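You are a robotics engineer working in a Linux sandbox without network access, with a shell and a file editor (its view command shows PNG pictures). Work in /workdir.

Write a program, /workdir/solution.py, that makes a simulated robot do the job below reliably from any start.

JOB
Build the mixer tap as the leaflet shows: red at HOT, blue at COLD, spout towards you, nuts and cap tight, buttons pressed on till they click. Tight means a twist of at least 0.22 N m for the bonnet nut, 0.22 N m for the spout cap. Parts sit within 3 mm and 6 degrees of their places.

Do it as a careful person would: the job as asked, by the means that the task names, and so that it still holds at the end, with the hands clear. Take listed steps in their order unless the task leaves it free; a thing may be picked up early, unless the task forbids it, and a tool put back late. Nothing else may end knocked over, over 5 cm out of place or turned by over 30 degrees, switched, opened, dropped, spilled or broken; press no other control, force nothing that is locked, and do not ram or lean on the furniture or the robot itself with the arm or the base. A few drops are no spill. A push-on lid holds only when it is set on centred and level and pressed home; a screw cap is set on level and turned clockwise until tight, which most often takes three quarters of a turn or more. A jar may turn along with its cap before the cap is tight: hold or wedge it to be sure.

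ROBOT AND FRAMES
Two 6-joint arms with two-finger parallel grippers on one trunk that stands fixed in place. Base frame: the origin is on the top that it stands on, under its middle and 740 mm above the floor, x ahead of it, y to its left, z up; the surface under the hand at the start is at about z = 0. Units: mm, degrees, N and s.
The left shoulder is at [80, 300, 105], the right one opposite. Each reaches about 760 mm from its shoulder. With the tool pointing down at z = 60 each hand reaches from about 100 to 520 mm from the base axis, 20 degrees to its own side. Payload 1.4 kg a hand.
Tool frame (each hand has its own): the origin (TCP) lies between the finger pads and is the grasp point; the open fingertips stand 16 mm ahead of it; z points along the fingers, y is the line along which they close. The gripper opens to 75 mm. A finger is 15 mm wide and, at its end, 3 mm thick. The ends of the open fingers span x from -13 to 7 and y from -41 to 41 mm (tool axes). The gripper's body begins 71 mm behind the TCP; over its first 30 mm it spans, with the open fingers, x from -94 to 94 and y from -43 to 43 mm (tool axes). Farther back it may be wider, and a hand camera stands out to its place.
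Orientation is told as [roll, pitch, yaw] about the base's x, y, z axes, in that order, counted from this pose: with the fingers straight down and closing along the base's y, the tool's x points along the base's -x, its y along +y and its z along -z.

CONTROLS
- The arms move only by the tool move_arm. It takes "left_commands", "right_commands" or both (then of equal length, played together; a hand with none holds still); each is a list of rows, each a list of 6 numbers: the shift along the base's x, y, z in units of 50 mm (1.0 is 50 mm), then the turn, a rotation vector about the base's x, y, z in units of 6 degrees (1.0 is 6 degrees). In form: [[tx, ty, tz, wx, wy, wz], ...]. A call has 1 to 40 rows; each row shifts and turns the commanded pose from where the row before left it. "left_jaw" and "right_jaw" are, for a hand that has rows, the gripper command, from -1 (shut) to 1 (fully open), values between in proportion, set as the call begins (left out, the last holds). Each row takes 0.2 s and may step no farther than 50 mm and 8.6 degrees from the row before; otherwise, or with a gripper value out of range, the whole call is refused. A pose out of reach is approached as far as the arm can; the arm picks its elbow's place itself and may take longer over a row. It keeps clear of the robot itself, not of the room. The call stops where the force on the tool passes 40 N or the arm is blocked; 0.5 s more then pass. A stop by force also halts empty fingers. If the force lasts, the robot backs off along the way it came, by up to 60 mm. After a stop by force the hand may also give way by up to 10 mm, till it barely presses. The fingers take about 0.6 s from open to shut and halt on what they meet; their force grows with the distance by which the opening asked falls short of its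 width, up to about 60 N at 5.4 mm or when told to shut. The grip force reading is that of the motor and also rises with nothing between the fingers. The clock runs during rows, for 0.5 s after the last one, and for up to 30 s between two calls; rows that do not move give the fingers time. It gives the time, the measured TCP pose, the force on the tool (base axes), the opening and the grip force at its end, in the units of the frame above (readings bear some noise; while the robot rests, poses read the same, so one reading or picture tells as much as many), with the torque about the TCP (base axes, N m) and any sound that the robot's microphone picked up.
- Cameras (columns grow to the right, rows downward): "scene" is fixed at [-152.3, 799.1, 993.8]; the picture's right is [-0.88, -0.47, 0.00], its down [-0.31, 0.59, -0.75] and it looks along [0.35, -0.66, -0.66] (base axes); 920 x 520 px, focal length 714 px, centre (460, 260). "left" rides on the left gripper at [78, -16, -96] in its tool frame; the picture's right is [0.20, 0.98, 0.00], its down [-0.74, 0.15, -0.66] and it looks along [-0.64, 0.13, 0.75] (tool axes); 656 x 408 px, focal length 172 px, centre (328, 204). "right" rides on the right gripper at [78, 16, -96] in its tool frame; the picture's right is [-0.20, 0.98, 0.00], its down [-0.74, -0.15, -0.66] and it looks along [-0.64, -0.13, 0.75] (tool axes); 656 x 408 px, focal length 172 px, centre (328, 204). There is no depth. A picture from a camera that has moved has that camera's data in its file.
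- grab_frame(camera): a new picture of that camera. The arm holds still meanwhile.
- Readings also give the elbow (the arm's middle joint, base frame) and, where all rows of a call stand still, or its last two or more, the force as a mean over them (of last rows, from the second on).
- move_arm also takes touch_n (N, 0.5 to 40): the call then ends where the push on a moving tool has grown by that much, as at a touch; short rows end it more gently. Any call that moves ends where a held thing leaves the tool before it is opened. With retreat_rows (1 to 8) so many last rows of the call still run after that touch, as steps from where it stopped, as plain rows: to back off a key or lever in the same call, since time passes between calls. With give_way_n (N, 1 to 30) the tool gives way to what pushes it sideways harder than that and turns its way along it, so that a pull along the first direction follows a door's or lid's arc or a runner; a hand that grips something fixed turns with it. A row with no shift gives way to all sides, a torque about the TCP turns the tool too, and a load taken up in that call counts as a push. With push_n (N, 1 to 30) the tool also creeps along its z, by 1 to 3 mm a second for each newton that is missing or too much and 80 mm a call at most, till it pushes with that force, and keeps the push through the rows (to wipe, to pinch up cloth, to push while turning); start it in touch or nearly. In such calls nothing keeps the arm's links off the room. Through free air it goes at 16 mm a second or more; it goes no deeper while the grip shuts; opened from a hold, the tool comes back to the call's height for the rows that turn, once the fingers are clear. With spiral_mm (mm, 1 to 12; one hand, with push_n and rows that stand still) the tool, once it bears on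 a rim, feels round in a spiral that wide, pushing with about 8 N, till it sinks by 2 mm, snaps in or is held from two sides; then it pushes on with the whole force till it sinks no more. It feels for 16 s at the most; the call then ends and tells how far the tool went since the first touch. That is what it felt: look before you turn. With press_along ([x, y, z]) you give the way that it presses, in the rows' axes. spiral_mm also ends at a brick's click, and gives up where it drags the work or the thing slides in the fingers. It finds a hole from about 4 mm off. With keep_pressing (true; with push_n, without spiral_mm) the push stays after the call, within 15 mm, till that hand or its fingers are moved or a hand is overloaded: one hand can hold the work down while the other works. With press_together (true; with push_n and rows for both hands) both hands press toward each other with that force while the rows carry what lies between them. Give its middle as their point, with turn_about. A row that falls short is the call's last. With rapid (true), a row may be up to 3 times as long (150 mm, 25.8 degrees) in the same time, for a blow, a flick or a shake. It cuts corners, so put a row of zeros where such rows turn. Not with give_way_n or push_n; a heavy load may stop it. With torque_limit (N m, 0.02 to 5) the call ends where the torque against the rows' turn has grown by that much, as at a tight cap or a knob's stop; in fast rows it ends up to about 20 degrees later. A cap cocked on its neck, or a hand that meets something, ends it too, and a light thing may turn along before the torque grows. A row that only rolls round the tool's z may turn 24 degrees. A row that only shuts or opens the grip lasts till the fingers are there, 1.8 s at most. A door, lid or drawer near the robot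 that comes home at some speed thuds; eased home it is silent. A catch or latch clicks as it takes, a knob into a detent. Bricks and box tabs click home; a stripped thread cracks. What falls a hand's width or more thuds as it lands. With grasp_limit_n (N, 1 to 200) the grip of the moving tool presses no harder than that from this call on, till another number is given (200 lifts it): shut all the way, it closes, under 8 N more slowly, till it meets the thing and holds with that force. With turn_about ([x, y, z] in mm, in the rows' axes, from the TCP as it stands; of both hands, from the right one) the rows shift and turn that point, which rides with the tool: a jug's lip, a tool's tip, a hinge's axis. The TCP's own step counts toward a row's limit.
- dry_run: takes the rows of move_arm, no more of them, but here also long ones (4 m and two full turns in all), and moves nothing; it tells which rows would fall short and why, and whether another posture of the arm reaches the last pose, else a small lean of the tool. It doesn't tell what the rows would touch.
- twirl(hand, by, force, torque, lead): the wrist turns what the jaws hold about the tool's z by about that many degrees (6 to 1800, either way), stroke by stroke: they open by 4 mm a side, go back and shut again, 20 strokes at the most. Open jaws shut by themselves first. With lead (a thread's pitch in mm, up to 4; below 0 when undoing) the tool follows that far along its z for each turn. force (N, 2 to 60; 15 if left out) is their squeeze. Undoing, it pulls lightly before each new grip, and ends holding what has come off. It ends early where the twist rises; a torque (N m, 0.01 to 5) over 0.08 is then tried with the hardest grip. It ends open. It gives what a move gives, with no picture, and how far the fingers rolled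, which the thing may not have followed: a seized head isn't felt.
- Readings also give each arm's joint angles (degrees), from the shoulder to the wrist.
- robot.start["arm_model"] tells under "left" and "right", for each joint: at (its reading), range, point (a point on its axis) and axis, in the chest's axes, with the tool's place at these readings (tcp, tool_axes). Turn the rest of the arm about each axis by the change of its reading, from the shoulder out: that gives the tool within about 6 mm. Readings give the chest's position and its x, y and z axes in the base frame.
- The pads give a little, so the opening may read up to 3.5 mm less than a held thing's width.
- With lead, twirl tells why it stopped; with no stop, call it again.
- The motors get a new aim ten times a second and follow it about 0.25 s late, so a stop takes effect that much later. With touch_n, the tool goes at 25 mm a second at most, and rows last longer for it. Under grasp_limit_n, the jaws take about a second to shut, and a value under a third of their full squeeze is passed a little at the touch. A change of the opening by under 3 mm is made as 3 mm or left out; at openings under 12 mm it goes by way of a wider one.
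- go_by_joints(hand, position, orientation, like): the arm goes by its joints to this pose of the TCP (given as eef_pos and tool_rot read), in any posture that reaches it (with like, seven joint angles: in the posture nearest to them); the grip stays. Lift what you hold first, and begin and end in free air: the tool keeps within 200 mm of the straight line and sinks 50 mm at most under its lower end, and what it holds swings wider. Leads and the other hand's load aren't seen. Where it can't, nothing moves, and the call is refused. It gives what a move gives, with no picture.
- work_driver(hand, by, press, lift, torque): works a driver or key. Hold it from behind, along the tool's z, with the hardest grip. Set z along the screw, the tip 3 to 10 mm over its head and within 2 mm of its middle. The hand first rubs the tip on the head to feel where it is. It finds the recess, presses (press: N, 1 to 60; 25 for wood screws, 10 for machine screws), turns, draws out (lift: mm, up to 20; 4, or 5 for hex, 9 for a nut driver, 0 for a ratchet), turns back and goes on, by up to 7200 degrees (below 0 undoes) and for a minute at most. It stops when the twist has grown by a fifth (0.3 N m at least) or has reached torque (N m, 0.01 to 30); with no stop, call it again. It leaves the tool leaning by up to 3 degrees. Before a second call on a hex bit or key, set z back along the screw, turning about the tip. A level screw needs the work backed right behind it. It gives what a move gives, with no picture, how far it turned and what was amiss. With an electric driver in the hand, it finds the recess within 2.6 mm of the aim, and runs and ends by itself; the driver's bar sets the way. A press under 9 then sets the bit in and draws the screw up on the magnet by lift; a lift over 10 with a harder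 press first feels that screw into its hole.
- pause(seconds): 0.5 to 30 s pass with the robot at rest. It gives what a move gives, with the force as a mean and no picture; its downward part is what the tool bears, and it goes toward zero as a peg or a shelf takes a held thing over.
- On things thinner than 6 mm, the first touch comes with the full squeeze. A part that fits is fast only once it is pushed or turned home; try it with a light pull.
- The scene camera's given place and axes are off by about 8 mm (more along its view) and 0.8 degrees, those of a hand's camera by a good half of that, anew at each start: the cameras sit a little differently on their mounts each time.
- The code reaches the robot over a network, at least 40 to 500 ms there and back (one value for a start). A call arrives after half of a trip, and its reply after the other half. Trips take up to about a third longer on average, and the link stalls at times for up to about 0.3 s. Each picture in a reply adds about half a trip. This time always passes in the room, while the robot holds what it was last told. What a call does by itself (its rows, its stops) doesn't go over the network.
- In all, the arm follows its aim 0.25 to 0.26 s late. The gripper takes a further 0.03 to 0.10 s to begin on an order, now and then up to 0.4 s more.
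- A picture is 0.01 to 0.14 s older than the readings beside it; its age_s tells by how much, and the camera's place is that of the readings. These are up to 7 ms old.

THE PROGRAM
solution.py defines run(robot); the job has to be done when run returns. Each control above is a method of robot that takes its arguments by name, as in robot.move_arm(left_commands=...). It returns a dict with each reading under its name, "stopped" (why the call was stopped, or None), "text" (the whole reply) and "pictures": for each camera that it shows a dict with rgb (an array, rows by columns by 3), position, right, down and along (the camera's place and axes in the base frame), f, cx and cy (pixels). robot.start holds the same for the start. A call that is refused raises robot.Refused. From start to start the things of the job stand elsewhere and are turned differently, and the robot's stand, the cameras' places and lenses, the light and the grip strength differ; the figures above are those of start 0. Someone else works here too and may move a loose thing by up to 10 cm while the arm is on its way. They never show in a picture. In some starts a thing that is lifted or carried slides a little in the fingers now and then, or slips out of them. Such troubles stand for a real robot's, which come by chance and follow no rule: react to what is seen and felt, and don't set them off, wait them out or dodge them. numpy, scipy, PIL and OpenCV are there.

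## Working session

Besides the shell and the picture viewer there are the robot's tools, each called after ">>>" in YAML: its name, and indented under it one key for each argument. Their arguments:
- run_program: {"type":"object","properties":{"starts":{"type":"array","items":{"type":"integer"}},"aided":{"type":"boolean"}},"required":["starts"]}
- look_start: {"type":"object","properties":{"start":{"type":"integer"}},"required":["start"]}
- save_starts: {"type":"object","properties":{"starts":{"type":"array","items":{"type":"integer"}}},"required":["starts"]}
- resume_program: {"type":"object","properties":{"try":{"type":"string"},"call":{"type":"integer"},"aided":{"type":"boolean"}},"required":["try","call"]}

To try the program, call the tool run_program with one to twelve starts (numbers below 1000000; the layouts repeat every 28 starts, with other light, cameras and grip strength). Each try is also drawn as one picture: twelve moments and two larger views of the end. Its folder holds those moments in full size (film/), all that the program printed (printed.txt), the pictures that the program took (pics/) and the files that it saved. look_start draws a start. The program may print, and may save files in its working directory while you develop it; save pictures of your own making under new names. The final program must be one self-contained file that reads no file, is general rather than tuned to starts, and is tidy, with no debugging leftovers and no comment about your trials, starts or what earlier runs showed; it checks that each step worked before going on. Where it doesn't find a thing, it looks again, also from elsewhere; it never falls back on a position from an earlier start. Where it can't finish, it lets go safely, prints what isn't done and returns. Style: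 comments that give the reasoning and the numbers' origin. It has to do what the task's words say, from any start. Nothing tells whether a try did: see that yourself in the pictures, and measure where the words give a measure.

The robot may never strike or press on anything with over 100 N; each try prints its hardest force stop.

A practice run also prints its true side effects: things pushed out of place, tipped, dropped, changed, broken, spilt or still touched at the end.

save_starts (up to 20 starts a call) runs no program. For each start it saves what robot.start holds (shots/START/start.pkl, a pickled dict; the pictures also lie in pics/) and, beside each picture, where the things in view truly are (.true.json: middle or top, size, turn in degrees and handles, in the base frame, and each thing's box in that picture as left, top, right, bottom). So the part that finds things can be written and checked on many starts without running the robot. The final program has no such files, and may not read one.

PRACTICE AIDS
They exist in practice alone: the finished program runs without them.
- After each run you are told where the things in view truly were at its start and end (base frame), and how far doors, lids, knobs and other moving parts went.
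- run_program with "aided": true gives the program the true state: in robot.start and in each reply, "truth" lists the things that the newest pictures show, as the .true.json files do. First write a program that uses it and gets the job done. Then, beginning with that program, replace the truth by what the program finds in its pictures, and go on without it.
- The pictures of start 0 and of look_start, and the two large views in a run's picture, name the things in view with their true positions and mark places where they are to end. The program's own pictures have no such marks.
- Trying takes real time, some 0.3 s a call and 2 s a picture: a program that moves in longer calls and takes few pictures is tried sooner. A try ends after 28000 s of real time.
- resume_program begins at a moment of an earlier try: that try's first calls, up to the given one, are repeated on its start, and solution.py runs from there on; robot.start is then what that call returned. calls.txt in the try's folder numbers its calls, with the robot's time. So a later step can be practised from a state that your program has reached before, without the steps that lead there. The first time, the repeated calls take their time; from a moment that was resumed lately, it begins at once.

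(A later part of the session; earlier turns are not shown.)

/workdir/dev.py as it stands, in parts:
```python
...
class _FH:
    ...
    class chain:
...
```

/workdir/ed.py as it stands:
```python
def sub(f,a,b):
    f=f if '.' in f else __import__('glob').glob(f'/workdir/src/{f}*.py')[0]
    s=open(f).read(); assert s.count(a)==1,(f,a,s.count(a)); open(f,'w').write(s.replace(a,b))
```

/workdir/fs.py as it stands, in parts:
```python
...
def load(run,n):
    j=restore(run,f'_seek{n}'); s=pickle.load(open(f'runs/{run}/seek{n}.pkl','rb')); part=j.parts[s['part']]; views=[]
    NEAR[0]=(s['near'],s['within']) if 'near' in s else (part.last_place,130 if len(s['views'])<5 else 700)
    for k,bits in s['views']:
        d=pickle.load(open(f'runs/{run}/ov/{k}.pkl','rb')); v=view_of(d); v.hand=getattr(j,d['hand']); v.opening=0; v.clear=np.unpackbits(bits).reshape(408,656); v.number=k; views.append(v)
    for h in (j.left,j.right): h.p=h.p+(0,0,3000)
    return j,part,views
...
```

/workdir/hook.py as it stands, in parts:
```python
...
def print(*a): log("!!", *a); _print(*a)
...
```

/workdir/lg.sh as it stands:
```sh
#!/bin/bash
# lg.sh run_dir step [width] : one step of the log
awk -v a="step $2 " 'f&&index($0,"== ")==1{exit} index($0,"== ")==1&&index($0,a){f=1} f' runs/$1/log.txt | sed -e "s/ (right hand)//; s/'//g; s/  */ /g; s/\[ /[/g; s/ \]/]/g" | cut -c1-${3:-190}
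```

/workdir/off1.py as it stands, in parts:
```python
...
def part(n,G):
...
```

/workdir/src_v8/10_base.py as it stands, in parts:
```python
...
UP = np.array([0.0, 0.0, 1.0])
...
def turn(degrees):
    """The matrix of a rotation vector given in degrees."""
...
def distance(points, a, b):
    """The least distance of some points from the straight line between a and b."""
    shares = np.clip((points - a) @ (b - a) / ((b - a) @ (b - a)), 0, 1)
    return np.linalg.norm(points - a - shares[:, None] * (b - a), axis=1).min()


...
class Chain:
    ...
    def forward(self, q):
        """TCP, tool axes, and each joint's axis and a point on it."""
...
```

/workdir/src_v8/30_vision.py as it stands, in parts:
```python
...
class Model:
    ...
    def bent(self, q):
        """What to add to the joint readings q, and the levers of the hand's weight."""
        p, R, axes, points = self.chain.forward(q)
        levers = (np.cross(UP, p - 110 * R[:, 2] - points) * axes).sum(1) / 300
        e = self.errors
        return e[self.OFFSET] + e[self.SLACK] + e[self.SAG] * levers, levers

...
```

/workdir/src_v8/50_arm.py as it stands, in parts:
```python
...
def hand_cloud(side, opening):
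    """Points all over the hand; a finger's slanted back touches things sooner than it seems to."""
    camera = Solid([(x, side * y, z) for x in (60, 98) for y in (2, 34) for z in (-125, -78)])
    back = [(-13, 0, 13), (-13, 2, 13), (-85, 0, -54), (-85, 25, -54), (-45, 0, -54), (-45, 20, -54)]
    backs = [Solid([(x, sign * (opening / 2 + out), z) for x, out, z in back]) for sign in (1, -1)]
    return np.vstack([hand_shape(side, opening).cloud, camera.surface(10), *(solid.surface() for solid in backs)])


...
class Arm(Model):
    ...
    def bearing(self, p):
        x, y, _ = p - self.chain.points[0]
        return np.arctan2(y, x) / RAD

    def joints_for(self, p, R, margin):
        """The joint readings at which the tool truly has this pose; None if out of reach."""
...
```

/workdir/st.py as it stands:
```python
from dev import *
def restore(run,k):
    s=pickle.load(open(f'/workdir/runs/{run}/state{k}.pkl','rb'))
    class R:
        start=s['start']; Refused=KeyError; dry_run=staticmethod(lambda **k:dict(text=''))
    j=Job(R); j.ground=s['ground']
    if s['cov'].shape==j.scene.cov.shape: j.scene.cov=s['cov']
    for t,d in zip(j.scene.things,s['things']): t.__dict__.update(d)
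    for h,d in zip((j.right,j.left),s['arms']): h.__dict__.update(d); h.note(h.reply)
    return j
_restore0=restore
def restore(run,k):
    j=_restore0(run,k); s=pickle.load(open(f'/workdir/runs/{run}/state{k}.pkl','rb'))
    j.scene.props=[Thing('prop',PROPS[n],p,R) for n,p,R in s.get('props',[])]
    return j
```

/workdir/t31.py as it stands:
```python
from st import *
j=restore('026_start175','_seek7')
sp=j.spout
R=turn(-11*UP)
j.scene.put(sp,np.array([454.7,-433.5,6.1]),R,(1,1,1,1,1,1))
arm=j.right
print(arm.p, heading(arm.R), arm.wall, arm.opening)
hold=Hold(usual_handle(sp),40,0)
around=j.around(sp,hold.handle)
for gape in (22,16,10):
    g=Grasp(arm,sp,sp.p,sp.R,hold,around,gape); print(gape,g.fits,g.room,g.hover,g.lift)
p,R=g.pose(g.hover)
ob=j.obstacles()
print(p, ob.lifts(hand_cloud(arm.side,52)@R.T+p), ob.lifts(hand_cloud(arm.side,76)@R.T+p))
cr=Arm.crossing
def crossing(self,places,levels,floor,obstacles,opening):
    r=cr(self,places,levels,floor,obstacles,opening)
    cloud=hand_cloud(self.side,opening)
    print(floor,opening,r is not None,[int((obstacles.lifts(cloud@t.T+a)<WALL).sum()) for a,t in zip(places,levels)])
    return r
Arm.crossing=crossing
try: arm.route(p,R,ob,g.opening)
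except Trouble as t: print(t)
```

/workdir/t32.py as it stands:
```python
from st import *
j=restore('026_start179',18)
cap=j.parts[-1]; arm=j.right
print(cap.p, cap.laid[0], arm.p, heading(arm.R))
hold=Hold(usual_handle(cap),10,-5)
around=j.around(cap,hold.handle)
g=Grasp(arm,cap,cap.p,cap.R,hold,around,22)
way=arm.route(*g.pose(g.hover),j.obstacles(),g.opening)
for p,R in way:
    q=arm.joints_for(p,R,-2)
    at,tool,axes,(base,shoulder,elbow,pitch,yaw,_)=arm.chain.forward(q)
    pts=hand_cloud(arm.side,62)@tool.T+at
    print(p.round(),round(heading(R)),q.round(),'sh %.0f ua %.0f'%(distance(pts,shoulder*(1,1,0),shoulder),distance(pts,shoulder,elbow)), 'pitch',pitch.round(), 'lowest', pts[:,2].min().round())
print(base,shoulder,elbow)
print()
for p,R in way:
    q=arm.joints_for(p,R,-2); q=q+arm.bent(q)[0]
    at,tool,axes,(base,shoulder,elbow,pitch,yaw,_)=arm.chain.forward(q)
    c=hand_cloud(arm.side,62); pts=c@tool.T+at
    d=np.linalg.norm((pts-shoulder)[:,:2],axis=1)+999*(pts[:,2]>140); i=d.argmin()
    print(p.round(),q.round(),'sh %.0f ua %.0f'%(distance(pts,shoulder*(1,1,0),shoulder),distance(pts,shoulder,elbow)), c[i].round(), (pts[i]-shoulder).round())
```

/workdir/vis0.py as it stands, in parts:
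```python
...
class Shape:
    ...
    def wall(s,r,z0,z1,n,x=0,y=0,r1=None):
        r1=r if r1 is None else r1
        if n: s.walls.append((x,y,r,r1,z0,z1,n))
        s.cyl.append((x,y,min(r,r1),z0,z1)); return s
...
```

```bash
cd /workdir; sed -n 1,125p src/25_parts.py | grep -n -i -A6 "cap\"\|nut\"\|seat\"" | head -70; ./lg.sh 026_start182 18 220 | grep -v "settle\|PLAN.*None\|genexpr\|travel/travel" | sed -n 1,60p
```

```text
105:    "valve seat": round_shape("dark", F(9.2), 10, F(9.4), F(4.0)),
106-    "hot cartridge": cartridge_shape("red"),
107-    "cold cartridge": cartridge_shape("blue"),
108:    "bonnet nut": round_shape("brass", F(19.3), 14, F(18.5), F(5.8), F(14.8)),
109-    "bell cover": round_shape("pale", F(26.0), 33, F(21.1), F(7.4), F(21.0)),
110-    "tap knob": round_shape("white", F(20.7), 24, F(19.5), F(5.7)),
111-    "hot button": button_shape("red"),
112-    "cold button": button_shape("blue"),
113-    "diverter": round_shape("brass", F(7.5), 29, F(6.9)),
114-    "bearing ring": round_shape("dark", F(20.4), 8, F(20.6), F(14.0)),
--
116:    "spout cap": cap_shape(),
117-}
118-PLATES = ("base plate", "deck cover")
119-
120-# What some parts are laid out on, in the part's frame; it stays behind as an obstacle.
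121-PROPS = {
122-    "base plate": Shape().box((-21, 21), (-58, 58), (-14, 0)),
== spout cap 0.0 step 18 call 964 real 2110s
 PLAN right spout cap [240.8 -413.8 -0.3] -> [328.2 -193.3 105.9] cost 16 tips [0. 0. 3.] take 0 10 put 25 10.0 tilt 0 0.5s
 LOOK 318 take/approach spout cap sup 0.79 at [-84. -221.8 -0.3] tilt [0. 0.] hd -0.1 sw -0.10 {bonnet nut: 0.32, cold button: 0.25}
 1941 #967 r take/approach 5 tcp [-86.9 -221.3 21.6] F [-0.4 -0.3 0.5] w 61.6 g 0.1
 LOOK 319 take/approach spout cap sup 0.8 at [-84.1 -221.8 -0.4] tilt [0. 0.] hd -0.1 sw -0.09 {base plate: 0.0, bonnet nut: 0.29}
 1945 #970 r take/take 5 {grasp_limit_n: 40, right_jaw: -1.0} tcp [-86.1 -221.5 18.7] F [-0.2 -0.1 1.4] w 39.8 g 35.1
 1947 #971 r take/take 4 tcp [-86.3 -221.1 32.2] F [0.5 0. -0.9] w 39.8 g 34.7 foot [-84.2 -221.1 13.2]
 LOOK 320 take/take spout cap sup 0.82 at [-84.1 -222. 13.3] tilt [-1. 0.3] hd -0.1 sw -0.28 inhand [0.8 -0.2 19.] -9.0 {base plate: 0.36, cold button: 0.18}
 1950 #973 r insert/travel 13 tcp [-7.8 -13.5 144.9] F [-1.1 -1.4 -0.8] w 39.8 g 34.7 foot [-5.8 -12.8 125.9]
 DROP spout cap [322.3 -206. 125.9]
 1952 #974 r insert/travel 4 {right_jaw: 0.25} tcp [-1.6 -1.6 144.7] F [0.2 -0.7 -1.2] w 46.8 g 0.0 foot [0.4 -0.9 125.8]
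!! Trouble: the spout cap was dropped on purpose.
 SEEK 11 spout cap [328.7 -194.2 125.8] 130 [321, 322, 323]
 FALLEN 3 0.52 [204.8 -318.6 24.8] axis [-0.16, -0.61, -0.77] hd 150 6s
 SEEK 12 spout cap [204.8 -318.6 24.8] 50 [321, 322, 323, 324, 325, 326]
 FALLEN 6 0.84 [202.5 -326.6 19.1] axis [0.0, 0.0, -1.0] hd -180 5s
 DRY 59 2 [196.5 -330.8 21.6] right hand would fall short: row 3 (row 3: the arm would meet the robots body; short by 8.0 mm and 0.0 degrees; another posture of the arm reaches the last pose)
 DRY 60 2 [196.9 -331.1 21.6] right hand would fall short: row 3 (row 3: the arm would meet the robots body; short by 6.0 mm and 0.0 degrees; another posture of the arm reaches the last pose)
 DRY 62 2 [196. -331.5 21.4] right hand would fall short: row 3 (row 3: the arm would meet the robots body; short by 9.0 mm and 0.0 degrees; another posture of the arm reaches the last pose)
 DRY 63 2 [196.5 -331.8 21.4] right hand would fall short: row 3 (row 3: the arm would meet the robots body; short by 6.0 mm and 0.0 degrees; another posture of the arm reaches the last pose)
 DRY 64 2 [197. -332. 21.4] right hand would fall short: row 3 (row 3: the arm would meet the robots body; short by 3.0 mm and 0.0 degrees; another posture of the arm reaches the last pose)
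 DRY 66 2 [195.6 -332.1 21.] right hand would fall short: row 3 (row 3: the arm would meet the robots body; short by 9.0 mm and 0.0 degrees; another posture of the arm reaches the last pose)
 DRY 67 2 [196.1 -332.4 21.] right hand would fall short: row 3 (row 3: the arm would meet the robots body; short by 6.0 mm and 0.0 degrees; another posture of the arm reaches the last pose)
 DRY 68 2 [196.7 -332.7 21.] right hand would fall short: row 3 (row 3: the arm would meet the robots body; short by 3.0 mm and 0.0 degrees; another posture of the arm reaches the last pose)
 DRY 69 2 [195.1 -331.7 21.] right hand would fall short: row 3, 4 (row 3: the arm would meet the robots body; short by 12.0 mm and 0.0 degrees; another posture of the arm reaches the last pose)
 DRY 82 2 [196.5 -330.8 21.6] right hand would fall short: row 3 (row 3: the arm would meet the robots body; short by 8.0 mm and 0.0 degrees; another posture of the arm reaches the last pose)
 DRY 83 2 [196.9 -331.1 21.6] right hand would fall short: row 3 (row 3: the arm would meet the robots body; short by 6.0 mm and 0.0 degrees; another posture of the arm reaches the last pose)
 DRY 85 2 [196. -331.5 21.4] right hand would fall short: row 3 (row 3: the arm would meet the robots body; short by 9.0 mm and 0.0 degrees; another posture of the arm reaches the last pose)
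 DRY 86 2 [196.5 -331.8 21.4] right hand would fall short: row 3 (row 3: the arm would meet the robots body; short by 6.0 mm and 0.0 degrees; another posture of the arm reaches the last pose)
 DRY 87 2 [197. -332. 21.4] right hand would fall short: row 3 (row 3: the arm would meet the robots body; short by 3.0 mm and 0.0 degrees; another posture of the arm reaches the last pose)
 DRY 89 2 [195.6 -332.1 21.] right hand would fall short: row 3 (row 3: the arm would meet the robots body; short by 9.0 mm and 0.0 degrees; another posture of the arm reaches the last pose)
 DRY 90 2 [196.1 -332.4 21.] right hand would fall short: row 3 (row 3: the arm would meet the robots body; short by 6.0 mm and 0.0 degrees; another posture of the arm reaches the last pose)
 DRY 91 2 [196.7 -332.7 21.] right hand would fall short: row 3 (row 3: the arm would meet the robots body; short by 3.0 mm and 0.0 degrees; another posture of the arm reaches the last pose)
 DRY 92 2 [195.1 -331.7 21.] right hand would fall short: row 3, 4 (row 3: the arm would meet the robots body; short by 12.0 mm and 0.0 degrees; another posture of the arm reaches the last pose)
 DRY 105 2 [196.5 -330.8 21.6] right hand would fall short: row 3 (row 3: the arm would meet the robots body; short by 8.0 mm and 0.0 degrees; another posture of the arm reaches the last pose)
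 DRY 106 2 [196.9 -331.1 21.6] right hand would fall short: row 3 (row 3: the arm would meet the robots body; short by 6.0 mm and 0.0 degrees; another posture of the arm reaches the last pose)
 DRY 108 2 [196. -331.5 21.4] right hand would fall short: row 3 (row 3: the arm would meet the robots body; short by 9.0 mm and 0.0 degrees; another posture of the arm reaches the last pose)
 DRY 109 2 [196.5 -331.8 21.4] right hand would fall short: row 3 (row 3: the arm would meet the robots body; short by 6.0 mm and 0.0 degrees; another posture of the arm reaches the last pose)
 DRY 110 2 [197. -332. 21.4] right hand would fall short: row 3 (row 3: the arm would meet the robots body; short by 3.0 mm and 0.0 degrees; another posture of the arm reaches the last pose)
 DRY 112 2 [195.6 -332.1 21.] right hand would fall short: row 3 (row 3: the arm would meet the robots body; short by 9.0 mm and 0.0 degrees; another posture of the arm reaches the last pose)
 DRY 113 2 [196.1 -332.4 21.] right hand would fall short: row 3 (row 3: the arm would meet the robots body; short by 6.0 mm and 0.0 degrees; another posture of the arm reaches the last pose)
 DRY 114 2 [196.7 -332.7 21.] right hand would fall short: row 3 (row 3: the arm would meet the robots body; short by 3.0 mm and 0.0 degrees; another posture of the arm reaches the last pose)
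 DRY 115 2 [195.1 -331.7 21.] right hand would fall short: row 3, 4 (row 3: the arm would meet the robots body; short by 12.0 mm and 0.0 degrees; another posture of the arm reaches the last pose)
 DRY 128 2 [196.5 -330.8 21.6] right hand would fall short: row 3 (row 3: the arm would meet the robots body; short by 8.0 mm and 0.0 degrees; another posture of the arm reaches the last pose)
 DRY 129 2 [196.9 -331.1 21.6] right hand would fall short: row 3 (row 3: the arm would meet the robots body; short by 6.0 mm and 0.0 degrees; another posture of the arm reaches the last pose)
 DRY 131 2 [196. -331.5 21.4] right hand would fall short: row 3 (row 3: the arm would meet the robots body; short by 9.0 mm and 0.0 degrees; another posture of the arm reaches the last pose)
 DRY 132 2 [196.5 -331.8 21.4] right hand would fall short: row 3 (row 3: the arm would meet the robots body; short by 6.0 mm and 0.0 degrees; another posture of the arm reaches the last pose)
 DRY 133 2 [197. -332. 21.4] right hand would fall short: row 3 (row 3: the arm would meet the robots body; short by 3.0 mm and 0.0 degrees; another posture of the arm reaches the last pose)
 DRY 135 2 [195.6 -332.1 21.] right hand would fall short: row 3 (row 3: the arm would meet the robots body; short by 9.0 mm and 0.0 degrees; another posture of the arm reaches the last pose)
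 DRY 136 2 [196.1 -332.4 21.] right hand would fall short: row 3 (row 3: the arm would meet the robots body; short by 6.0 mm and 0.0 degrees; another posture of the arm reaches the last pose)
 DRY 137 2 [196.7 -332.7 21.] right hand would fall short: row 3 (row 3: the arm would meet the robots body; short by 3.0 mm and 0.0 degrees; another posture of the arm reaches the last pose)
 DRY 138 2 [195.1 -331.7 21.] right hand would fall short: row 3, 4 (row 3: the arm would meet the robots body; short by 12.0 mm and 0.0 degrees; another posture of the arm reaches the last pose)
 DRY 151 2 [196.5 -330.8 21.6] right hand would fall short: row 3 (row 3: the arm would meet the robots body; short by 8.0 mm and 0.0 degrees; another posture of the arm reaches the last pose)
 DRY 152 2 [196.9 -331.1 21.6] right hand would fall short: row 3 (row 3: the arm would meet the robots body; short by 6.0 mm and 0.0 degrees; another posture of the arm reaches the last pose)
 DRY 154 2 [196. -331.5 21.4] right hand would fall short: row 3 (row 3: the arm would meet the robots body; short by 9.0 mm and 0.0 degrees; another posture of the arm reaches the last pose)
 DRY 155 2 [196.5 -331.8 21.4] right hand would fall short: row 3 (row 3: the arm would meet the robots body; short by 6.0 mm and 0.0 degrees; another posture of the arm reaches the last pose)
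 DRY 156 2 [197. -332. 21.4] right hand would fall short: row 3 (row 3: the arm would meet the robots body; short by 3.0 mm and 0.0 degrees; another posture of the arm reaches the last pose)
 DRY 158 2 [195.6 -332.1 21.] right hand would fall short: row 3 (row 3: the arm would meet the robots body; short by 9.0 mm and 0.0 degrees; another posture of the arm reaches the last pose)
 DRY 159 2 [196.1 -332.4 21.] right hand would fall short: row 3 (row 3: the arm would meet the robots body; short by 6.0 mm and 0.0 degrees; another posture of the arm reaches the last pose)
 DRY 160 2 [196.7 -332.7 21.] right hand would fall short: row 3 (row 3: the arm would meet the robots body; short by 3.0 mm and 0.0 degrees; another posture of the arm reaches the last pose)
```

```bash
cd /workdir; grep -n "def cap_shape" -A12 src/25_parts.py;  grep -n "def round_shape" -A14 src/25_parts.py; ./lg.sh 026_start182 18 200 | grep -v "settle\|PLAN.*None\|genexpr\|travel/travel\|DRY" | sed -n 14,44p
```

```text
75:def cap_shape():
76-    """Chrome with a tall chamfer; its side mirrors the table and hardly shows."""
77-    radius, brim, rim, top = F(20.4), F(13.0), F(17.9), F(19.1)
78-    shape = Shape().rim(rim, top).rim(radius, brim).rim(radius, 0).rim(F(13.7), 0)
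79-    shape.solid(np.vstack([circle(radius, 0), circle(radius, brim), circle(rim, top)]))
80-    return shape.paint("pale", circle(9, top, count=10), 1.3).paint("pale", circle(29, top), -1)
81-
82-
83-def spout_shape():
84-    """The hub stands at the origin; the tube runs along -x, where it is to point."""
85-    top, radius, tube, reach = HUB, F(20.4), F(8.9), F(-152.4)
86-    shape = Shape().rim(radius, top).rim(F(14.2), top).drum(radius, 0, top).rim(F(20.0), 0).rim(F(14.2), 0)
87-    path = [(-22, 0, F(17.4)), (-70, 0, F(31.8)), (-120, 0, F(51.5)), (-145, 0, F(53.7))]
48:def round_shape(colour, radius, top, rim, hole=None, mouth=None):
49-    """An upright cylinder whose top face has the radius rim, perhaps with a hole in it, which
50-    has the radius mouth underneath."""
51-    shape = Shape().rim(rim, top).drum(radius, 0, top - max(0, radius - rim), outline=top > 12)
52-    shape.rim(radius, 0)
53-    if hole:
54-        shape.rim(hole, top).rim(mouth or hole, 0)
55-    shape.paint(colour, circle(1, top, count=3), -0.3 if hole else 0.3)
56-    shape.paint(colour, circle(1.3 * radius + 3, top), -1)
57-    return shape.paint(colour, circle((rim + (hole or 0)) / 2, top, count=10))
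58-
59-
60-def cartridge_shape(colour):
61-    radius, shoulder = F(9.5), F(27.6)
62-    shape = Shape().drum(radius, 0, shoulder).rim(radius, 0).rim(F(9.3), shoulder)
 FALLEN 3 0.52 [204.8 -318.6 24.8] axis [-0.16, -0.61, -0.77] hd 150 6s
 SEEK 12 spout cap [204.8 -318.6 24.8] 50 [321, 322, 323, 324, 325, 326]
 FALLEN 6 0.84 [202.5 -326.6 19.1] axis [0.0, 0.0, -1.0] hd -180 5s
 PLAN right spout cap [202.6 -327. 19.5] -> [240. 0. 19.1] cost 9 tips [0. 0. 15.3] take 325 0 put 60 0.0 tilt 0 1.1s
 LOOK 327 take/approach spout cap sup 0.78 at [-123.5 -135.8 19.6] tilt [0. -0.] hd -0.1 sw -0.05 {base plate: 0.26}
 2051 #1155 r take/approach 5 tcp [-124.5 -136. 22.9] F [-0.2 0.7 -0.1] w 62.0 g 0.1
 LOOK 328 take/approach spout cap sup 0.77 at [-123.4 -135.9 19.7] tilt [0. -0.] hd -0.1 sw -0.02 {base plate: 0.14, deck cover: 0.22, bonnet nut: 0.26, cold button: 0.38}
 2055 #1158 r take/take 5 {grasp_limit_n: 40, right_jaw: -1.0} tcp [-122.7 -134.9 20.2] F [-0.2 -0.4 -0.2] w 39.4 g 35.1
 2057 #1159 r take/take 4 tcp [-121.9 -134.9 35.4] F [-0.2 0.1 -2.2] w 39.4 g 34.3 foot [-121.9 -134.9 34.9]
 LOOK 329 take/take spout cap sup 0.8 at [-120.8 -136.5 35.2] tilt [0.4 -0.] hd 0.1 sw 0.09 inhand [-0.8 -0.4 0.1] 179.9 {base plate: 0.1, deck cover: 0.18}
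 LOOK 330 move_aside/set_down spout cap sup 0.75 at [-91.3 192.3 31.] tilt [-0.1 0.2] hd 94.7 sw 0.10 inhand [-0.8 -0.4 0.1] 180.0 {bonnet nut: 0.14}
 2066 #1165 r set_down/touch 6 {touch_n: 6} tcp [-92.2 191.6 20.9] F [2.7 1.8 3.4] w 39.4 g 35.1 foot [-91.4 192. 20.8] stopped in row 5: TOUCH
 2068 #1166 r set_down/let_go 4 {right_jaw: 0.36} tcp [-92.4 191.4 20.7] F [-0.2 0.2 0.1] w 51.5 g 0.1
 2070 #1167 r let_go/withdraw 5 tcp [-93.1 190.9 42.3] F [0.8 1. -1.1] w 51.5 g 0.0
 LOOK 331 move_aside/set_down spout cap sup 0.85 at [-90.9 192.3 19.1] tilt [0. -0.] hd 94.9 sw 0.16 
 SEEK 13 spout cap [240.3 0.4 19.1] 130 [332, 333, 334]
 FALLEN 3 0.73 [239.3 -2. 19.1] axis [0.0, 0.0, -1.0] hd 180 5s
 PLAN left spout cap [239.7 -1.1 19.3] -> [244. 8. 20.4] cost 73 tips [0. 0. 15.3] take 220 -40 put 145 -43.1500047653731 tilt 3 0.7s
 2094 #1176 r travel/park 17 tcp [-95.6 -105.9 161.3] F [-0.7 0.1 -1.6] w 74.9 g 0.0
 LOOK 335 take/approach spout cap sup 0.82 at [-91.6 190.6 19.4] tilt [0. 0.] hd 0.0 sw 0.19 
 2104 #1180 l take/approach 4 tcp [-97.7 185.7 26.1] F [-0.1 0.8 0.2] w 61.6 g 0.0
 LOOK 336 take/approach spout cap sup 0.89 at [-91.6 190.5 19.4] tilt [0. 0.] hd 0.0 sw 0.24 
 2109 #1183 l take/take 5 {grasp_limit_n: 40, left_jaw: -1.0} tcp [-97. 186.9 22.4] F [-0.1 -0.4 0.9] w 39.8 g 34.2
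 2110 #1184 l take/take 4 tcp [-96.4 186.2 34.7] F [-0.6 0.6 -1.6] w 39.8 g 34.5 foot [-91.6 190.4 31.8]
 LOOK 337 take/take spout cap sup 0.94 at [-91.5 190.2 31.7] tilt [-0.7 -0.5] hd -0.1 sw 0.44 inhand [3.7 0.5 6.3] -139.1 
 LOOK 338 move_aside/set_down spout cap sup 0.85 at [-84.7 199.4 32.1] tilt [-29.8 -48.8] hd 57.7 sw 0.40 inhand [3.6 0.5 6.3] -138.8 
 2119 #1189 l set_down/touch 6 {touch_n: 6} tcp [-84.8 200.1 28.3] F [1.3 0.5 4.6] w 39.8 g 34.6 foot [-87.9 199.6 21.8]
 2121 #1190 l set_down/let_go 4 {left_jaw: 0.37} tcp [-85.2 199.7 27.5] F [2.9 1.8 7.3] w 50.7 g 0.1
 2123 #1191 l let_go/withdraw 6 tcp [-72.4 191.5 61.] F [-1.9 0.5 -0.7] w 51.1 g 0.1
 LOOK 339 move_aside/set_down spout cap sup 0.19 at [-87.9 199.6 20.4] tilt [-28.6 -49.6] hd 60.0 sw 0.40 {bell cover: 0.29, spout cap: 0.19}
!! Trouble: the spout cap is not where it should be.
```

```bash
cd /workdir; cat rt.py; python3 rt.py 2>&1 | tail -40 | cut -c1-200; for s in 6 7; do ./lg.sh 026_start187 $s 200 | grep "PLAN.*cost\|FALLEN\|let_go 4\|withdraw\|Trouble" | cut -c1-170; done | head -60
```

```text
# righting statistics: for each set_down with a turn, the part's slant before and the next seek's slant
import re,glob,sys,numpy as np
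for f in sorted(glob.glob('runs/02[2-9]*/log.txt')+glob.glob('runs/03*/log.txt')):
    seq={}; name=None; last=None
    for l in open(f):
        m=re.match(r'  SEEK \d+ ([a-z ]+) \[',l)
        if m: name=m[1]
        m=re.match(r'  FALLEN \d+ ([\d.]+) \[(.*?)\] axis \[(.*?)\]',l)
        if m and float(m[1])>.45:
            s=round(np.degrees(np.arccos(np.clip(float(m[3].split(',')[2]),-1,1)))); q=seq.setdefault(name,[])
            if q and isinstance(q[-1],int): q[-1]=s
            else: q.append(s)
        m=re.search(r'PLAN (\w)\w+ ([a-z ]+) \[.*cost \d+ tips .* take (\S+) (\S+) put (\S+) (\S+) tilt (\S+)',l)
        if m: last=(m[2],f'({m[4]},t{m[7]})')
        if 'set_down/let_go' in l and last and last[0] in seq: seq[last[0]].append(last[1])
        m=re.search(r'Trouble: the ([a-z ]+) (was dropped|slipped)',l)
        if m and m[1] in seq: seq[m[1]].append('|')
    for k,q in seq.items():
        if k not in('spout','base plate','deck cover') and any(isinstance(x,int) and x>(135 if len(sys.argv)<2 else 30) for x in q): print(f[5:17],k,*q)
022_start141 valve seat 180
024_start158 bonnet nut 180 (-35,t3) 89 (75,t32) 0
024_start158 bell cover 180 (-35,t2) 92 | 91 (-65,t-28) 0 | 180 (-40,t2) 92 (75,t28) 0
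024_start159 diverter 88 (-55,t-12) 180
024_start161 cold button 180 (-40,t6) 91 (70,t26) 0
024_start163 diverter 180
025_start169 cold button 180 (45,t-6) 101 (-60,t-26) 180 (45,t-6) 84 (70,t26) 0
025_start170 diverter 180
025_start174 valve seat 164
025_start177 bonnet nut 180 (-40,t3) 88 (70,t32) 0
026_start168 hot button 180 (45,t-6) 87 (65,t26) 23 (30,t0)
026_start172 bonnet nut 180 (45,t-3) 88 (75,t32) 0
026_start179 diverter 84 (-35,t-12) 180
026_start182 diverter 180
026_start182 spout cap 180 (0,t0) 180 (-40,t3) 180 (-40,t3) 180 (-40,t3) 180 (-40,t3) 180 (-40,t3) 180 (-40,t3) 180 (-40,t3) 180 (-40,t3) 180 (-40,t3)
026_start187 bonnet nut 180 (45,t-3) 180 (-40,t3) 180 (-40,t3) 180 (-40,t3) 180 (-40,t3) 180 (-40,t3) 180 (-40,t3) 89 (70,t32) 0
 PLAN right bonnet nut [423.9 -155.9 0.2] -> [324.1 -90.9 71.1] cost 10 tips [0. 0. 2.5] take 0 0 put 80 0.0 tilt 0 0.2s
!! Trouble: the bonnet nut was dropped on purpose.
 FALLEN 3 0.78 [469.6 -122.6 13.2] axis [0.0, 0.0, -1.0] hd -180 6s
 PLAN left bonnet nut [470.7 -122.2 13.3] -> [236. -4. 18.9] cost 48 tips [0. 0. 10.6] take 305 45 put 135 48.329538715731154 tilt -3 1.2s
 505 #272 l set_down/let_go 4 {left_jaw: 0.32} tcp [-91.1 184. 27.2] F [0. 0. 1.4] w 49.0 g 0.0
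 507 #273 l let_go/withdraw 6 tcp [-91.4 184.7 59.] F [-0.1 -0.3 -0.9] w 49.0 g 0.2
!! Trouble: the bonnet nut is not where it should be.
 FALLEN 3 0.83 [258.7 15.9 13.2] axis [-0.0, 0.0, -1.0] hd 180 6s
 PLAN left bonnet nut [258.7 15.9 13.2] -> [234. 0. 18.9] cost 45 tips [0. 0. 10.6] take 230 -40 put 0 -43.329538715731154 tilt 3 0.7s
 PLAN right bonnet nut [258.7 15.9 13.2] -> [234. 0. 18.9] cost 45 tips [0. 0. 10.6] take 135 -40 put 0 -43.329538715731154 tilt 3 0.7s
 580 #302 l set_down/let_go 4 {left_jaw: 0.3} tcp [-97.2 189.6 26.4] F [0. -0.4 1.7] w 49.3 g 0.0
 582 #303 l let_go/withdraw 6 tcp [-96.7 190. 60.3] F [-0.5 -0.4 -1.6] w 49.3 g 0.0
!! Trouble: the bonnet nut is not where it should be.
 FALLEN 3 0.82 [267.1 1.3 13.2] axis [-0.0, 0.0, -1.0] hd 180 6s
 PLAN left bonnet nut [267.2 1.4 13.2] -> [234. 0. 18.9] cost 46 tips [0. 0. 10.6] take 200 -40 put 0 -43.329538715731154 tilt 3 0.6s
 PLAN right bonnet nut [267.2 1.4 13.2] -> [234. 0. 18.9] cost 45 tips [0. 0. 10.6] take 130 -40 put 0 -43.329538715731154 tilt 3 0.7s
 643 #326 r set_down/let_go 4 {right_jaw: 0.3} tcp [-100.3 190.2 28.1] F [0.8 0.7 0.4] w 48.2 g 0.1
 645 #327 r let_go/withdraw 6 tcp [-100. 189.8 57.9] F [-0.3 0.1 -0.1] w 48.2 g 0.1
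!! Trouble: the bonnet nut is not where it should be.
 FALLEN 3 0.83 [263.8 -3.3 13.2] axis [-0.0, 0.0, -1.0] hd 180 5s
 PLAN left bonnet nut [263.8 -3.3 13.2] -> [234. 0. 18.9] cost 47 tips [0. 0. 10.6] take 15 -40 put 0 -43.329538715731154 tilt 3 0.6s
 PLAN right bonnet nut [263.8 -3.3 13.2] -> [234. 0. 18.9] cost 46 tips [0. 0. 10.6] take 155 -40 put 0 -43.329538715731154 tilt 3 0.6s
 700 #347 r set_down/let_go 4 {right_jaw: 0.32} tcp [-98.4 190.2 28.9] F [0.4 -0.1 -1.3] w 49.9 g 0.1
 702 #348 r let_go/withdraw 6 tcp [-98.3 190.2 58.2] F [0.7 0. -0.1] w 49.9 g 0.0
!! Trouble: the bonnet nut is not where it should be.
 FALLEN 3 0.81 [266.5 3. 13.2] axis [-0.0, 0.0, -1.0] hd 180 6s
 PLAN left bonnet nut [266.6 3.1 13.2] -> [234. 0. 18.9] cost 46 tips [0. 0. 10.6] take 210 -40 put 0 -43.329538715731154 tilt 3 0.7s
 PLAN right bonnet nut [266.6 3.1 13.2] -> [234. 0. 18.9] cost 51 tips [0. 0. 10.6] take 155 -40 put 0 -43.329538715731154 tilt 3 0.8s
 766 #373 l set_down/let_go 4 {left_jaw: 0.3} tcp [-98.3 191.8 26.4] F [-0.4 0.9 0.9] w 48.2 g 0.0
 768 #374 l let_go/withdraw 6 tcp [-97.3 192.9 61.] F [-0.5 0.5 -1.4] w 48.2 g 0.0
!! Trouble: the bonnet nut is not where it should be.
 FALLEN 3 0.81 [262.7 1.5 13.2] axis [-0.0, 0.0, -1.0] hd -180 5s
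 PLAN left bonnet nut [262.7 1.5 13.2] -> [234. 0. 18.9] cost 47 tips [0. 0. 10.6] take 15 -40 put 0 -43.329538715731154 tilt 3 0.6s
 PLAN right bonnet nut [262.7 1.5 13.2] -> [234. 0. 18.9] cost 50 tips [0. 0. 10.6] take 130 -40 put 0 -43.329538715731154 tilt 3 0.7s
 831 #401 l set_down/let_go 4 {left_jaw: 0.32} tcp [-98.2 189.5 26.6] F [-0.9 0.3 -0.4] w 49.0 g 0.0
 833 #402 l let_go/withdraw 6 tcp [-97.3 189.4 60.3] F [0. 0.6 -1.2] w 49.0 g 0.0
!! Trouble: the bonnet nut is not where it was.
 FALLEN 3 0.83 [265.9 1.3 13.2] axis [-0.0, 0.0, -1.0] hd 180 6s
 PLAN left bonnet nut [266.1 1.4 13.2] -> [234. 0. 18.9] cost 51 tips [0. 0. 10.6] take 205 -40 put 0 -43.329538715731154 tilt 3 0.7s
 PLAN right bonnet nut [266.1 1.4 13.2] -> [234. 0. 18.9] cost 50 tips [0. 0. 10.6] take 130 -40 put 0 -43.329538715731154 tilt 3 0.8s
 899 #428 r set_down/let_go 4 {right_jaw: 0.31} tcp [-98.8 191.5 27.2] F [-0.3 -1.1 0.5] w 48.5 g 0.0
 901 #429 r let_go/withdraw 6 tcp [-99.3 191.7 59.2] F [0.7 0.1 -1.1] w 48.5 g 0.0
!! Trouble: the bonnet nut is not where it should be.
 FALLEN 3 0.67 [231.4 36.9 19.6] axis [1.0, -0.01, 0.02] hd -19 8s
 FALLEN 6 0.66 [231.3 36.9 19.4] axis [1.0, -0.01, 0.01] hd 48 5s
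 PLAN left bonnet nut [231.1 37. 19.5] -> [240. 0. 0.] cost 33 tips [0. 0. 2.5] take 310 60 put 255 28.1499239310615 tilt 32 0.3s
 PLAN right bonnet nut [231.1 37. 19.5] -> [240. 0. 0.] cost 34 tips [0. 0. 2.5] take 315 70 put 10 38.1499239310615 tilt 32 0.3s
 979 #460 l set_down/let_go 4 {left_jaw: 0.32} tcp [-84. 190.6 30.1] F [0. 0.7 0.1] w 49.1 g 0.2
 981 #461 l let_go/withdraw 5 tcp [-84.5 191.2 37.1] F [0. -0.9 -1.3] w 49.1 g 0.0
 FALLEN 3 0.77 [238.9 6.6 0.] axis [0.0, 0.0, 1.0] hd 0 5s
 PLAN right bonnet nut [238.8 6.4 -0.] -> [324.1 -90.9 71.1] cost 10 tips [0. 0. 2.5] take 60 0 put 350 0.0 tilt 0 0.2s
 1054 #501 r place/let_go 4 {right_jaw: 0.32} tcp [0.9 99.8 87.2] F [1.6 -0.6 1.1] w 50.0 g 0.0
 1056 #502 r let_go/withdraw 5 tcp [-0.2 98.2 107.9] F [0. 0.2 -0.8] w 50.0 g 0.2
 1305 #555 r tighten/withdraw 5 tcp [1.4 99.7 104.] F [-0.1 0. -0.2] w 57.4 g 0.0
 PLAN right bonnet nut [418.1 -80.7 0.2] -> [324.4 -290.9 71.1] cost 8 tips [0. 0. 2.5] take 45 0 put 0 0.0 tilt 0 0.1s
 1345 #582 r place/let_go 4 {right_jaw: 0.32} tcp [1.2 -99.2 88.5] F [0.3 -0.6 0.6] w 50.0 g 0.1
 1347 #583 r let_go/withdraw 5 tcp [-0.2 -99.9 107.5] F [-0.6 0. -1.7] w 50.0 g 0.1
 1580 #642 r tighten/withdraw 5 tcp [-1.1 -100.5 104.] F [-0.2 0.3 -1.1] w 57.2 g 0.0
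```

```bash
cd /workdir; export OMP_NUM_THREADS=1; ./lg.sh 026_start187 6 220 | awk '/PLAN left bonnet nut \[258.7/{f=1} f' | grep -v "PLAN.*None" | head -24; cat cr.py | head -30; python3 -c "
import pickle
for k in (1,2,3,4):
    s=pickle.load(open(f'runs/026_start187/state_seek{k}.pkl','rb')); print(k,s['calls'])"; grep -n "SEEK" runs/026_start187/log.txt | head -5
```

```text
 PLAN left bonnet nut [258.7 15.9 13.2] -> [234. 0. 18.9] cost 45 tips [0. 0. 10.6] take 230 -40 put 0 -43.329538715731154 tilt 3 0.7s
 PLAN right bonnet nut [258.7 15.9 13.2] -> [234. 0. 18.9] cost 45 tips [0. 0. 10.6] take 135 -40 put 0 -43.329538715731154 tilt 3 0.7s
 546 #285 r travel/park 16 tcp [-94.3 -108.3 159.6] F [-1.1 0.2 -1.] w 75.0 g 0.0
 554 #287 l travel/travel 32 {left_jaw: 0.63} tcp [-70. 201.1 35.] F [0.3 -0.7 0.3] w 61.0 g 0.1
 LOOK 97 take/approach bonnet nut sup 0.9 at [-65.2 206.8 13.3] tilt [-0. 0.] hd 0.0 sw -0.05 
 556 #289 l take/approach 3 tcp [-69.2 201.5 27.] F [-0.5 -0.5 0.1] w 61.0 g 0.1
 LOOK 98 take/approach bonnet nut sup 0.88 at [-65.1 206.7 13.3] tilt [-0. 0.] hd 0.0 sw -0.01 
 558 #291 l approach/settle 3 tcp [-69.8 201. 25.] F [-0.7 -0.2 1.3] w 61.0 g 0.0
 559 #292 l approach/settle 3 tcp [-69.2 200.7 23.] F [-1.2 1. 0.1] w 61.0 g 0.1
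 561 #293 l approach/settle 3 tcp [-69.6 201.4 22.9] F [-0.3 -0.6 -1.2] w 61.0 g 0.0
 563 #294 l take/take 5 {grasp_limit_n: 40, left_jaw: -1.0} tcp [-69.7 201.5 23.1] F [-0.7 -0.3 0.1] w 37.3 g 35.2
 565 #295 l take/take 4 tcp [-69.4 200.6 35.8] F [0. 0.2 -1.5] w 37.3 g 34.8 foot [-65. 205.9 26.]
 LOOK 99 take/take bonnet nut sup 0.97 at [-64.8 205.9 25.2] tilt [-0.9 -0.2] hd -0.1 sw 0.16 inhand [-1.5 0.3 11.7] -139.0 
 573 #297 l travel/travel 31 tcp [-100.1 190.8 38.4] F [1.2 0.9 0.1] w 37.3 g 34.8 foot [-90.9 191. 31.1]
 LOOK 100 move_aside/set_down bonnet nut sup 0.95 at [-92.4 191.9 31.7] tilt [57.3 -0.9] hd -179.7 sw 0.21 inhand [-0.7 0.4 10.9] -133.6 
 575 #299 l set_down/settle 4 tcp [-95.9 191.1 34.5] F [-0.6 1.5 -0.9] w 37.3 g 34.8 foot [-88.3 191.6 26.6]
 576 #300 l set_down/settle 3 tcp [-97. 190.3 34.6] F [-1. 1. -1.] w 37.3 g 34.4 foot [-89.4 190.8 26.8]
 579 #301 l set_down/touch 6 {touch_n: 6} tcp [-96.7 190.9 27.5] F [-0.7 0.1 4.5] w 37.3 g 34.4 foot [-89.2 191.4 19.7]
 580 #302 l set_down/let_go 4 {left_jaw: 0.3} tcp [-97.2 189.6 26.4] F [0. -0.4 1.7] w 49.3 g 0.0
 582 #303 l let_go/withdraw 6 tcp [-96.7 190. 60.3] F [-0.5 -0.4 -1.6] w 49.3 g 0.0
 LOOK 101 move_aside/set_down bonnet nut sup 0.3 at [-89.2 191.4 18.9] tilt [57.3 -0.] hd 180.0 sw 0.21 {bonnet nut: 0.3}
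!! Trouble: the bonnet nut is not where it should be.
 589 #306 l travel/park 23 tcp [-113.1 601.7 164.6] F [0.4 -1. 0.] w 49.3 g 0.0
 595 #308 r travel/travel 25 {right_jaw: 1.0} tcp [-99.9 173.9 150.5] F [-1.5 -0.3 -1.] w 75.0 g 0.0
# cr.py run name size half n1 n2 ... : crops round a thing from ov pickles
from util import *
import sys,pickle
def crop(run,n,name,size,half,dots=False,which=None):
    d=pickle.load(open(f'/workdir/runs/{run}/ov/{n}.pkl','rb'))
    def pr(P):
        l=(P-d['eye'])@d['axes']; return l[...,:2]/l[...,2:]*d['focal']+d['centre']
    if isinstance(name,str):
        c=[t for t in d['things'] if t[0]==name]; t=min(c,key=lambda t:np.linalg.norm(t[1]-d['tool'][0])); P=t[1]+t[2][:,2]*8
    else: P=name
    c=pr(P); k=size/(2*half*d['focal']/np.linalg.norm(P-d['eye']))
    M=np.array([[-k,0,size/2+k*c[0]],[0,-k,size/2+k*c[1]]]); im=cv2.warpAffine(d['rgb'],M,(size,size),flags=cv2.INTER_CUBIC); im=(255*(im/255)**.7).astype(np.uint8)
    if dots:
        for t in d['things']:
            if t[4] is not None:
                for q in pr(t[4][:,:3]@t[2].T+t[1])@M[:,:2].T+M[:,2]: cv2.circle(im,tuple(np.round(q*8).astype(int)),9,(0,255,0),-1,cv2.LINE_AA,3)
    cv2.putText(im,str(n),(2,12),0,.45,(255,255,0)); return im
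if __name__=='__main__':
    run,size=sys.argv[1],int(sys.argv[2]); ims=[]
    for a in sys.argv[3:]:
        name,half,ns=a.split(':')[:3]
        ims+=[crop(run,n,name,size,float(half),a.endswith(':d')) for n in ns.split(',')]
    grid(ims,1600//size,'/workdir/v/a.png')
1 51
2 253
3 283
4 313
74:  SEEK 1 base plate [332.9 -41.7  91.3] 130 [20, 21, 22]
286:  SEEK 2 bonnet nut [ 346.  -104.2  130.4] 130 [86, 87, 88]
324:  SEEK 3 bonnet nut [236.2  -4.1  18.9] 130 [94, 95, 96]
358:  SEEK 4 bonnet nut [234.8   0.4  18.9] 130 [102, 103, 104]
387:  SEEK 5 bonnet nut [233.4  -1.2  18.9] 130 [110, 111, 112]
```

```bash
cd /workdir; export OMP_NUM_THREADS=1; cat > e1.py <<'E'
from ed import sub
sub('50','''    def reaches(self, p, R, margin, opening=75):
        """Whether a pose is so many degrees within the joints' ranges, with the hand off the
        robot and the arm off the wall."""''','''    def berth(self, q, opening):
        """How much nearer the hand may come to its own shoulder or upper arm at these joint angles."""
        p, R, _, (_, shoulder, elbow, *_) = self.chain.forward(q)
        points = hand_cloud(self.side, opening) @ R.T + p
        return min(distance(points, shoulder * (1, 1, 0), shoulder) - self.SHOULDER,
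                   distance(points, shoulder, elbow) - self.UPPER_ARM)

    def reaches(self, p, R, margin, opening=75, berth=0):
        """Whether a pose is so many degrees within the joints' ranges, with the hand off the
        robot and the arm off the wall."""''')
sub('50','''        at, tool, axes, (base, shoulder, elbow, pitch, yaw, _) = self.chain.forward(q)
        points = hand_cloud(self.side, opening) @ tool.T + at
''','''        at, tool, axes, (base, _, elbow, pitch, yaw, _) = self.chain.forward(q)
        points = hand_cloud(self.side, opening) @ tool.T + at
''')
sub('50','''                and distance(points, shoulder * (1, 1, 0), shoulder) > self.SHOULDER + margin / 3
                and distance(points, shoulder, elbow) > self.UPPER_ARM)''','''                # The arm's control judges by the readings, but it is the true hand that may hit it.
                and self.berth(q, opening) > margin / 3 and self.berth(q + self.bent(q)[0], opening) > berth)''')
sub('50','''        opening = min(75, 2 * np.ceil(max(self.opening, opening or 0) / 2))''','''        opening = min(75, 2 * np.ceil((opening or self.opening) / 2))''')
sub('50','''        for bow, (begin, end), floor in product((0, 40, 90), ((0, 1), (0, 0.6), (0.4, 1), (0.3, 0.7)), (45, 90)):''',
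'''        # At speed the hand strays, so it gives its own arm a berth of 10 mm wherever it can.
        turnings = (0, 1), (0, 0.6), (0.4, 1), (0.3, 0.7)
        for berth, bow, (begin, end), floor in product((10, 0), (0, 40, 90), turnings, (45, 90)):''')
sub('50','''            poses = self.crossing(places, levels, floor, obstacles, opening)
            if poses:
''','''            poses = self.crossing(places, levels, floor, obstacles, opening)
            if poses and all(self.reaches(*poses[k], 0, opening, min(berth, 2.5 * k, 2.5 * (len(poses) - 1 - k)))
                             for k in range(2, len(poses) - 2)):
''')
sub('50','''                return poses if all(self.reaches(*pose, 0, opening) for pose in poses[2:-2]) else None''','''                return poses''')
sub('60','''        """The tool's pose that brings the part it holds to the pose p, R."""''','''        """The tool's pose that brings the part it holds to the pose p, R. If the part has tilted in
        the fingers by more than the wrist can make up for, its post has to square it."""''')
sub('60','''        return p - tool @ part.p, tool

    def let_go''','''        leant = [turn(-lean * turn(arm.bearing(p) * UP)[:, 1]) @ tool for lean in range(20)]
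        tool = next((axes for axes in leant if arm.joints_for(p - axes @ part.p, axes, 1.5) is not None), tool)
        return p - tool @ part.p, tool

    def let_go''')
E
python3 e1.py; python3 t31.py | tail -2 | cut -c1-100; python3 t32.py | tail -12; cat feas.py | head -70
```

```text
90 52.0 False [4, 4, 4, 4, 4, 4, 4, 4, 4, 3, 3, 3, 3, 3, 3, 2, 2, 2, 1, 1, 1, 0, 0, 0, 0, 0, 0, 0, 0
45 52.0 True [4, 4, 4, 4, 4, 4, 4, 5, 5, 5, 5, 5, 5, 5, 5, 5, 5, 5, 5, 5, 5, 5, 5, 5, 5, 5, 5, 5, 5,
[ 253. -266.  132.] [ 11.  -3. 108.  78.  90.  -3.] sh 136 ua 94 [ 8. 32. 15.] [164.  63.   6.]
[ 235. -286.  112.] [  7.  -7. 116.  74.  90.  -6.] sh 108 ua 77 [ 8. 32. 15.] [146.  44. -14.]
[ 216. -306.  106.] [  2. -11. 121.  74.  90. -10.] sh 92 ua 60 [ 8. 32. 15.] [127.  26. -20.]
[ 198. -326.  106.] [ -4. -14. 124.  75.  91. -15.] sh 85 ua 47 [ 8. 32. 15.] [109.   8. -20.]
[ 180. -346.  106.] [-10. -17. 126.  76.  91. -21.] sh 85 ua 44 [ 8. 32. 15.] [ 91.  -9. -19.]
[ 161. -365.  106.] [-18. -20. 128.  77.  92. -28.] sh 78 ua 52 [  7.  47. -36.] [ 76. -11.  32.]
[ 143. -385.  106.] [-26. -22. 129.  78.  93. -36.] sh 70 ua 69 [  7.  47. -36.] [ 60. -28.  32.]
[ 143. -385.  106.] [-26. -22. 129.  78.  93. -36.] sh 70 ua 69 [  7.  47. -36.] [ 60. -28.  32.]
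[ 143. -385.   90.] [-26. -22. 133.  74.  93. -36.] sh 67 ua 65 [  7.  54. -53.] [ 60. -21.  34.]
[ 143. -385.   74.] [-26. -21. 136.  70.  93. -36.] sh 65 ua 61 [  7.  56. -59.] [ 60. -19.  24.]
[ 143. -385.   58.] [-26. -20. 139.  66.  93. -36.] sh 60 ua 57 [ 60.  34. -78.] [ 13. -49.  32.]
[ 143. -385.   43.] [-26. -19. 142.  62.  93. -36.] sh 53 ua 53 [ 60.  34. -78.] [ 13. -49.  16.]
# planning-only run of the whole job with an ideal arm: feas.py RUN [seed] ; seed>0 shakes the calibration and moves parts
from st import *
import sys,io,contextlib
np.set_printoptions(suppress=True,precision=0,linewidth=220)
NOTE=[]; J=[None]
def follow(self,poses,rest=2,opening=None,**o):
    j=J[0]
    if opening is not None: self.opening=opening
    for p,R in poses:
        q=self.joints_for(p,R,-2)
        if q is None: raise Trouble(f'cannot reach {p.round()}')
    if 'touch_n' not in o and len(poses)>6:
        ob=relief([t for t in j.standing() if t.loose or self.load is None or True],j.ground)
        for p,R in poses[3:-3]:
            pts=hand_cloud(self.side,round(self.opening))@R.T+p
            if (under(ob,pts)-pts[:,2]).max()>2: NOTE.append(f'HIT{p.round()}'); break
    self.q=q; self.p,self.R=poses[-1]
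def send(self,poses,rest=2,opening=None,**o):
    assert not poses
    if 'push_n' in o: self.clicks+=1
    if opening is not None: self.opening=opening if opening or o.get('grasp_limit_n',0)<20 else J[0].wanted-1.5
Arm.follow=Arm.go=follow; Arm.send=send; Arm.look=lambda s:None; Arm.allowed=lambda *a:True
Job.confirm=lambda *a:None; Job.stroke=lambda *a,**k:True
_take,_relay,_set=Job.take,Job.relay,Job.set_down
def take(self,arm,part,hold):
    self.wanted=hold.handle.width; NOTE.append(f'{arm.name[0]}{hold.lean}'+('T' if hold.handle.tips[:2].any() else '')+('' if part is CUR[0] else '('+part.name+')')); return _take(self,arm,part,hold)
CUR=[None]
def lose(self): self.kept=self.pose(); self.last_place=self.kept[0]; self.p=None; self.loose=True
def seek(self,part): part.p,part.R=part.kept; NOTE.append(f'S{slant(part.R):.0f}')
Thing.lose,Job.seek=lose,seek
def set_down(self,arm,p,R,*a,**k):
    part=arm.load; g=gap(part.shape,p,R,relief(self.standing(),self.ground))
    if g<-1: NOTE.append(f'OVERLAP{g:.0f}')
    return _set(self,arm,p,R,*a,**k)
Job.take,Job.set_down=take,set_down
def prepare(run,k,seed):
    j=J[0]=restore(run,k); rng=np.random.default_rng(seed)
    if not np.isfinite(j.right.wall): j.right.wall=YS[np.argmax(j.ground[np.searchsorted(XS,300)]<800)]
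    for t in j.parts: t.tried=[]
    if not j.scene.props: j.scene.props=[Thing("prop",PROPS[p.name],p.p,p.R) for p in j.standing() if p.name in PROPS]
    if seed:
        for h in (j.left,j.right): h.errors=rng.normal(size=len(h.SPREAD))*h.SPREAD*0.9; h.locate()
    return j,rng
def shove(j,part,rng):
    h=cv2.dilate(relief(j.standing(part),j.ground),disc(6))
    for _ in range(300):
        p=(part.p+np.r_[rng.uniform(-100,100,2),0])*(1,1,0)
        if 30<np.linalg.norm(p-part.p)<100 and gap(part.shape,p,part.R,h)>-.5 and p[0]>120 and min(np.hypot(p[0]-60,abs(p[1])-300),999)>100: part.p=p; return
def job(run,seed=0,shoves=0.0):
    j,rng=prepare(run,0,seed); out=[]; t=time.time()
    if any(p.p is None for p in j.parts): return 'missing '+str([p.name for p in j.parts if p.p is None])
    for name,post,home in LEAFLET:
        part=min((p for p in j.parts if p.name==name and p.loose),key=j.covered); NOTE.clear()
        if rng.random()<shoves and name not in PROPS: shove(j,part,rng); NOTE.append('~')
        at=part.p.round()[:2]; CUR[0]=part
        try:
            f=io.StringIO()
            with contextlib.redirect_stdout(f): j.mount(part,post,home)
        except Trouble as e:
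            NOTE.append(f'<<{name} {at} {e}>>'); part.loose=False; j.left.load=j.right.load=None
            j.scene.put(part,j.body.p+j.body.R@(0,post,home),j.body.R,[0]*6)
            for h in (j.left,j.right):
                pl,y,l=ROUNDS[h.name][-1]; h.p,h.R=np.array(pl,float),attitude(y,l); h.q=h.joints_for(h.p,h.R,-5)
        out.append(','.join(NOTE))
    return ' '.join(out)+f' {time.time()-t:.0f}s'
RUNS={int(r.split('start')[1])%28:os.path.basename(r) for r in sorted(glob.glob('/workdir/runs/0[1-9][0-9]_start*')) if os.path.exists(r+'/state0.pkl')} if (os:=__import__('os')) else 0
if __name__=='__main__':
    ls=[int(x) for x in sys.argv[1].split(',')] if sys.argv[1] not in('odd','even') else [k for k in sorted(RUNS) if k%2==(sys.argv[1]=='odd')]
    for l in ls: print(l,RUNS[l],job(RUNS[l],int(sys.argv[2])*(l+100) if len(sys.argv)>2 else 0,float(sys.argv[3]) if len(sys.argv)>3 else 0),flush=True)
```

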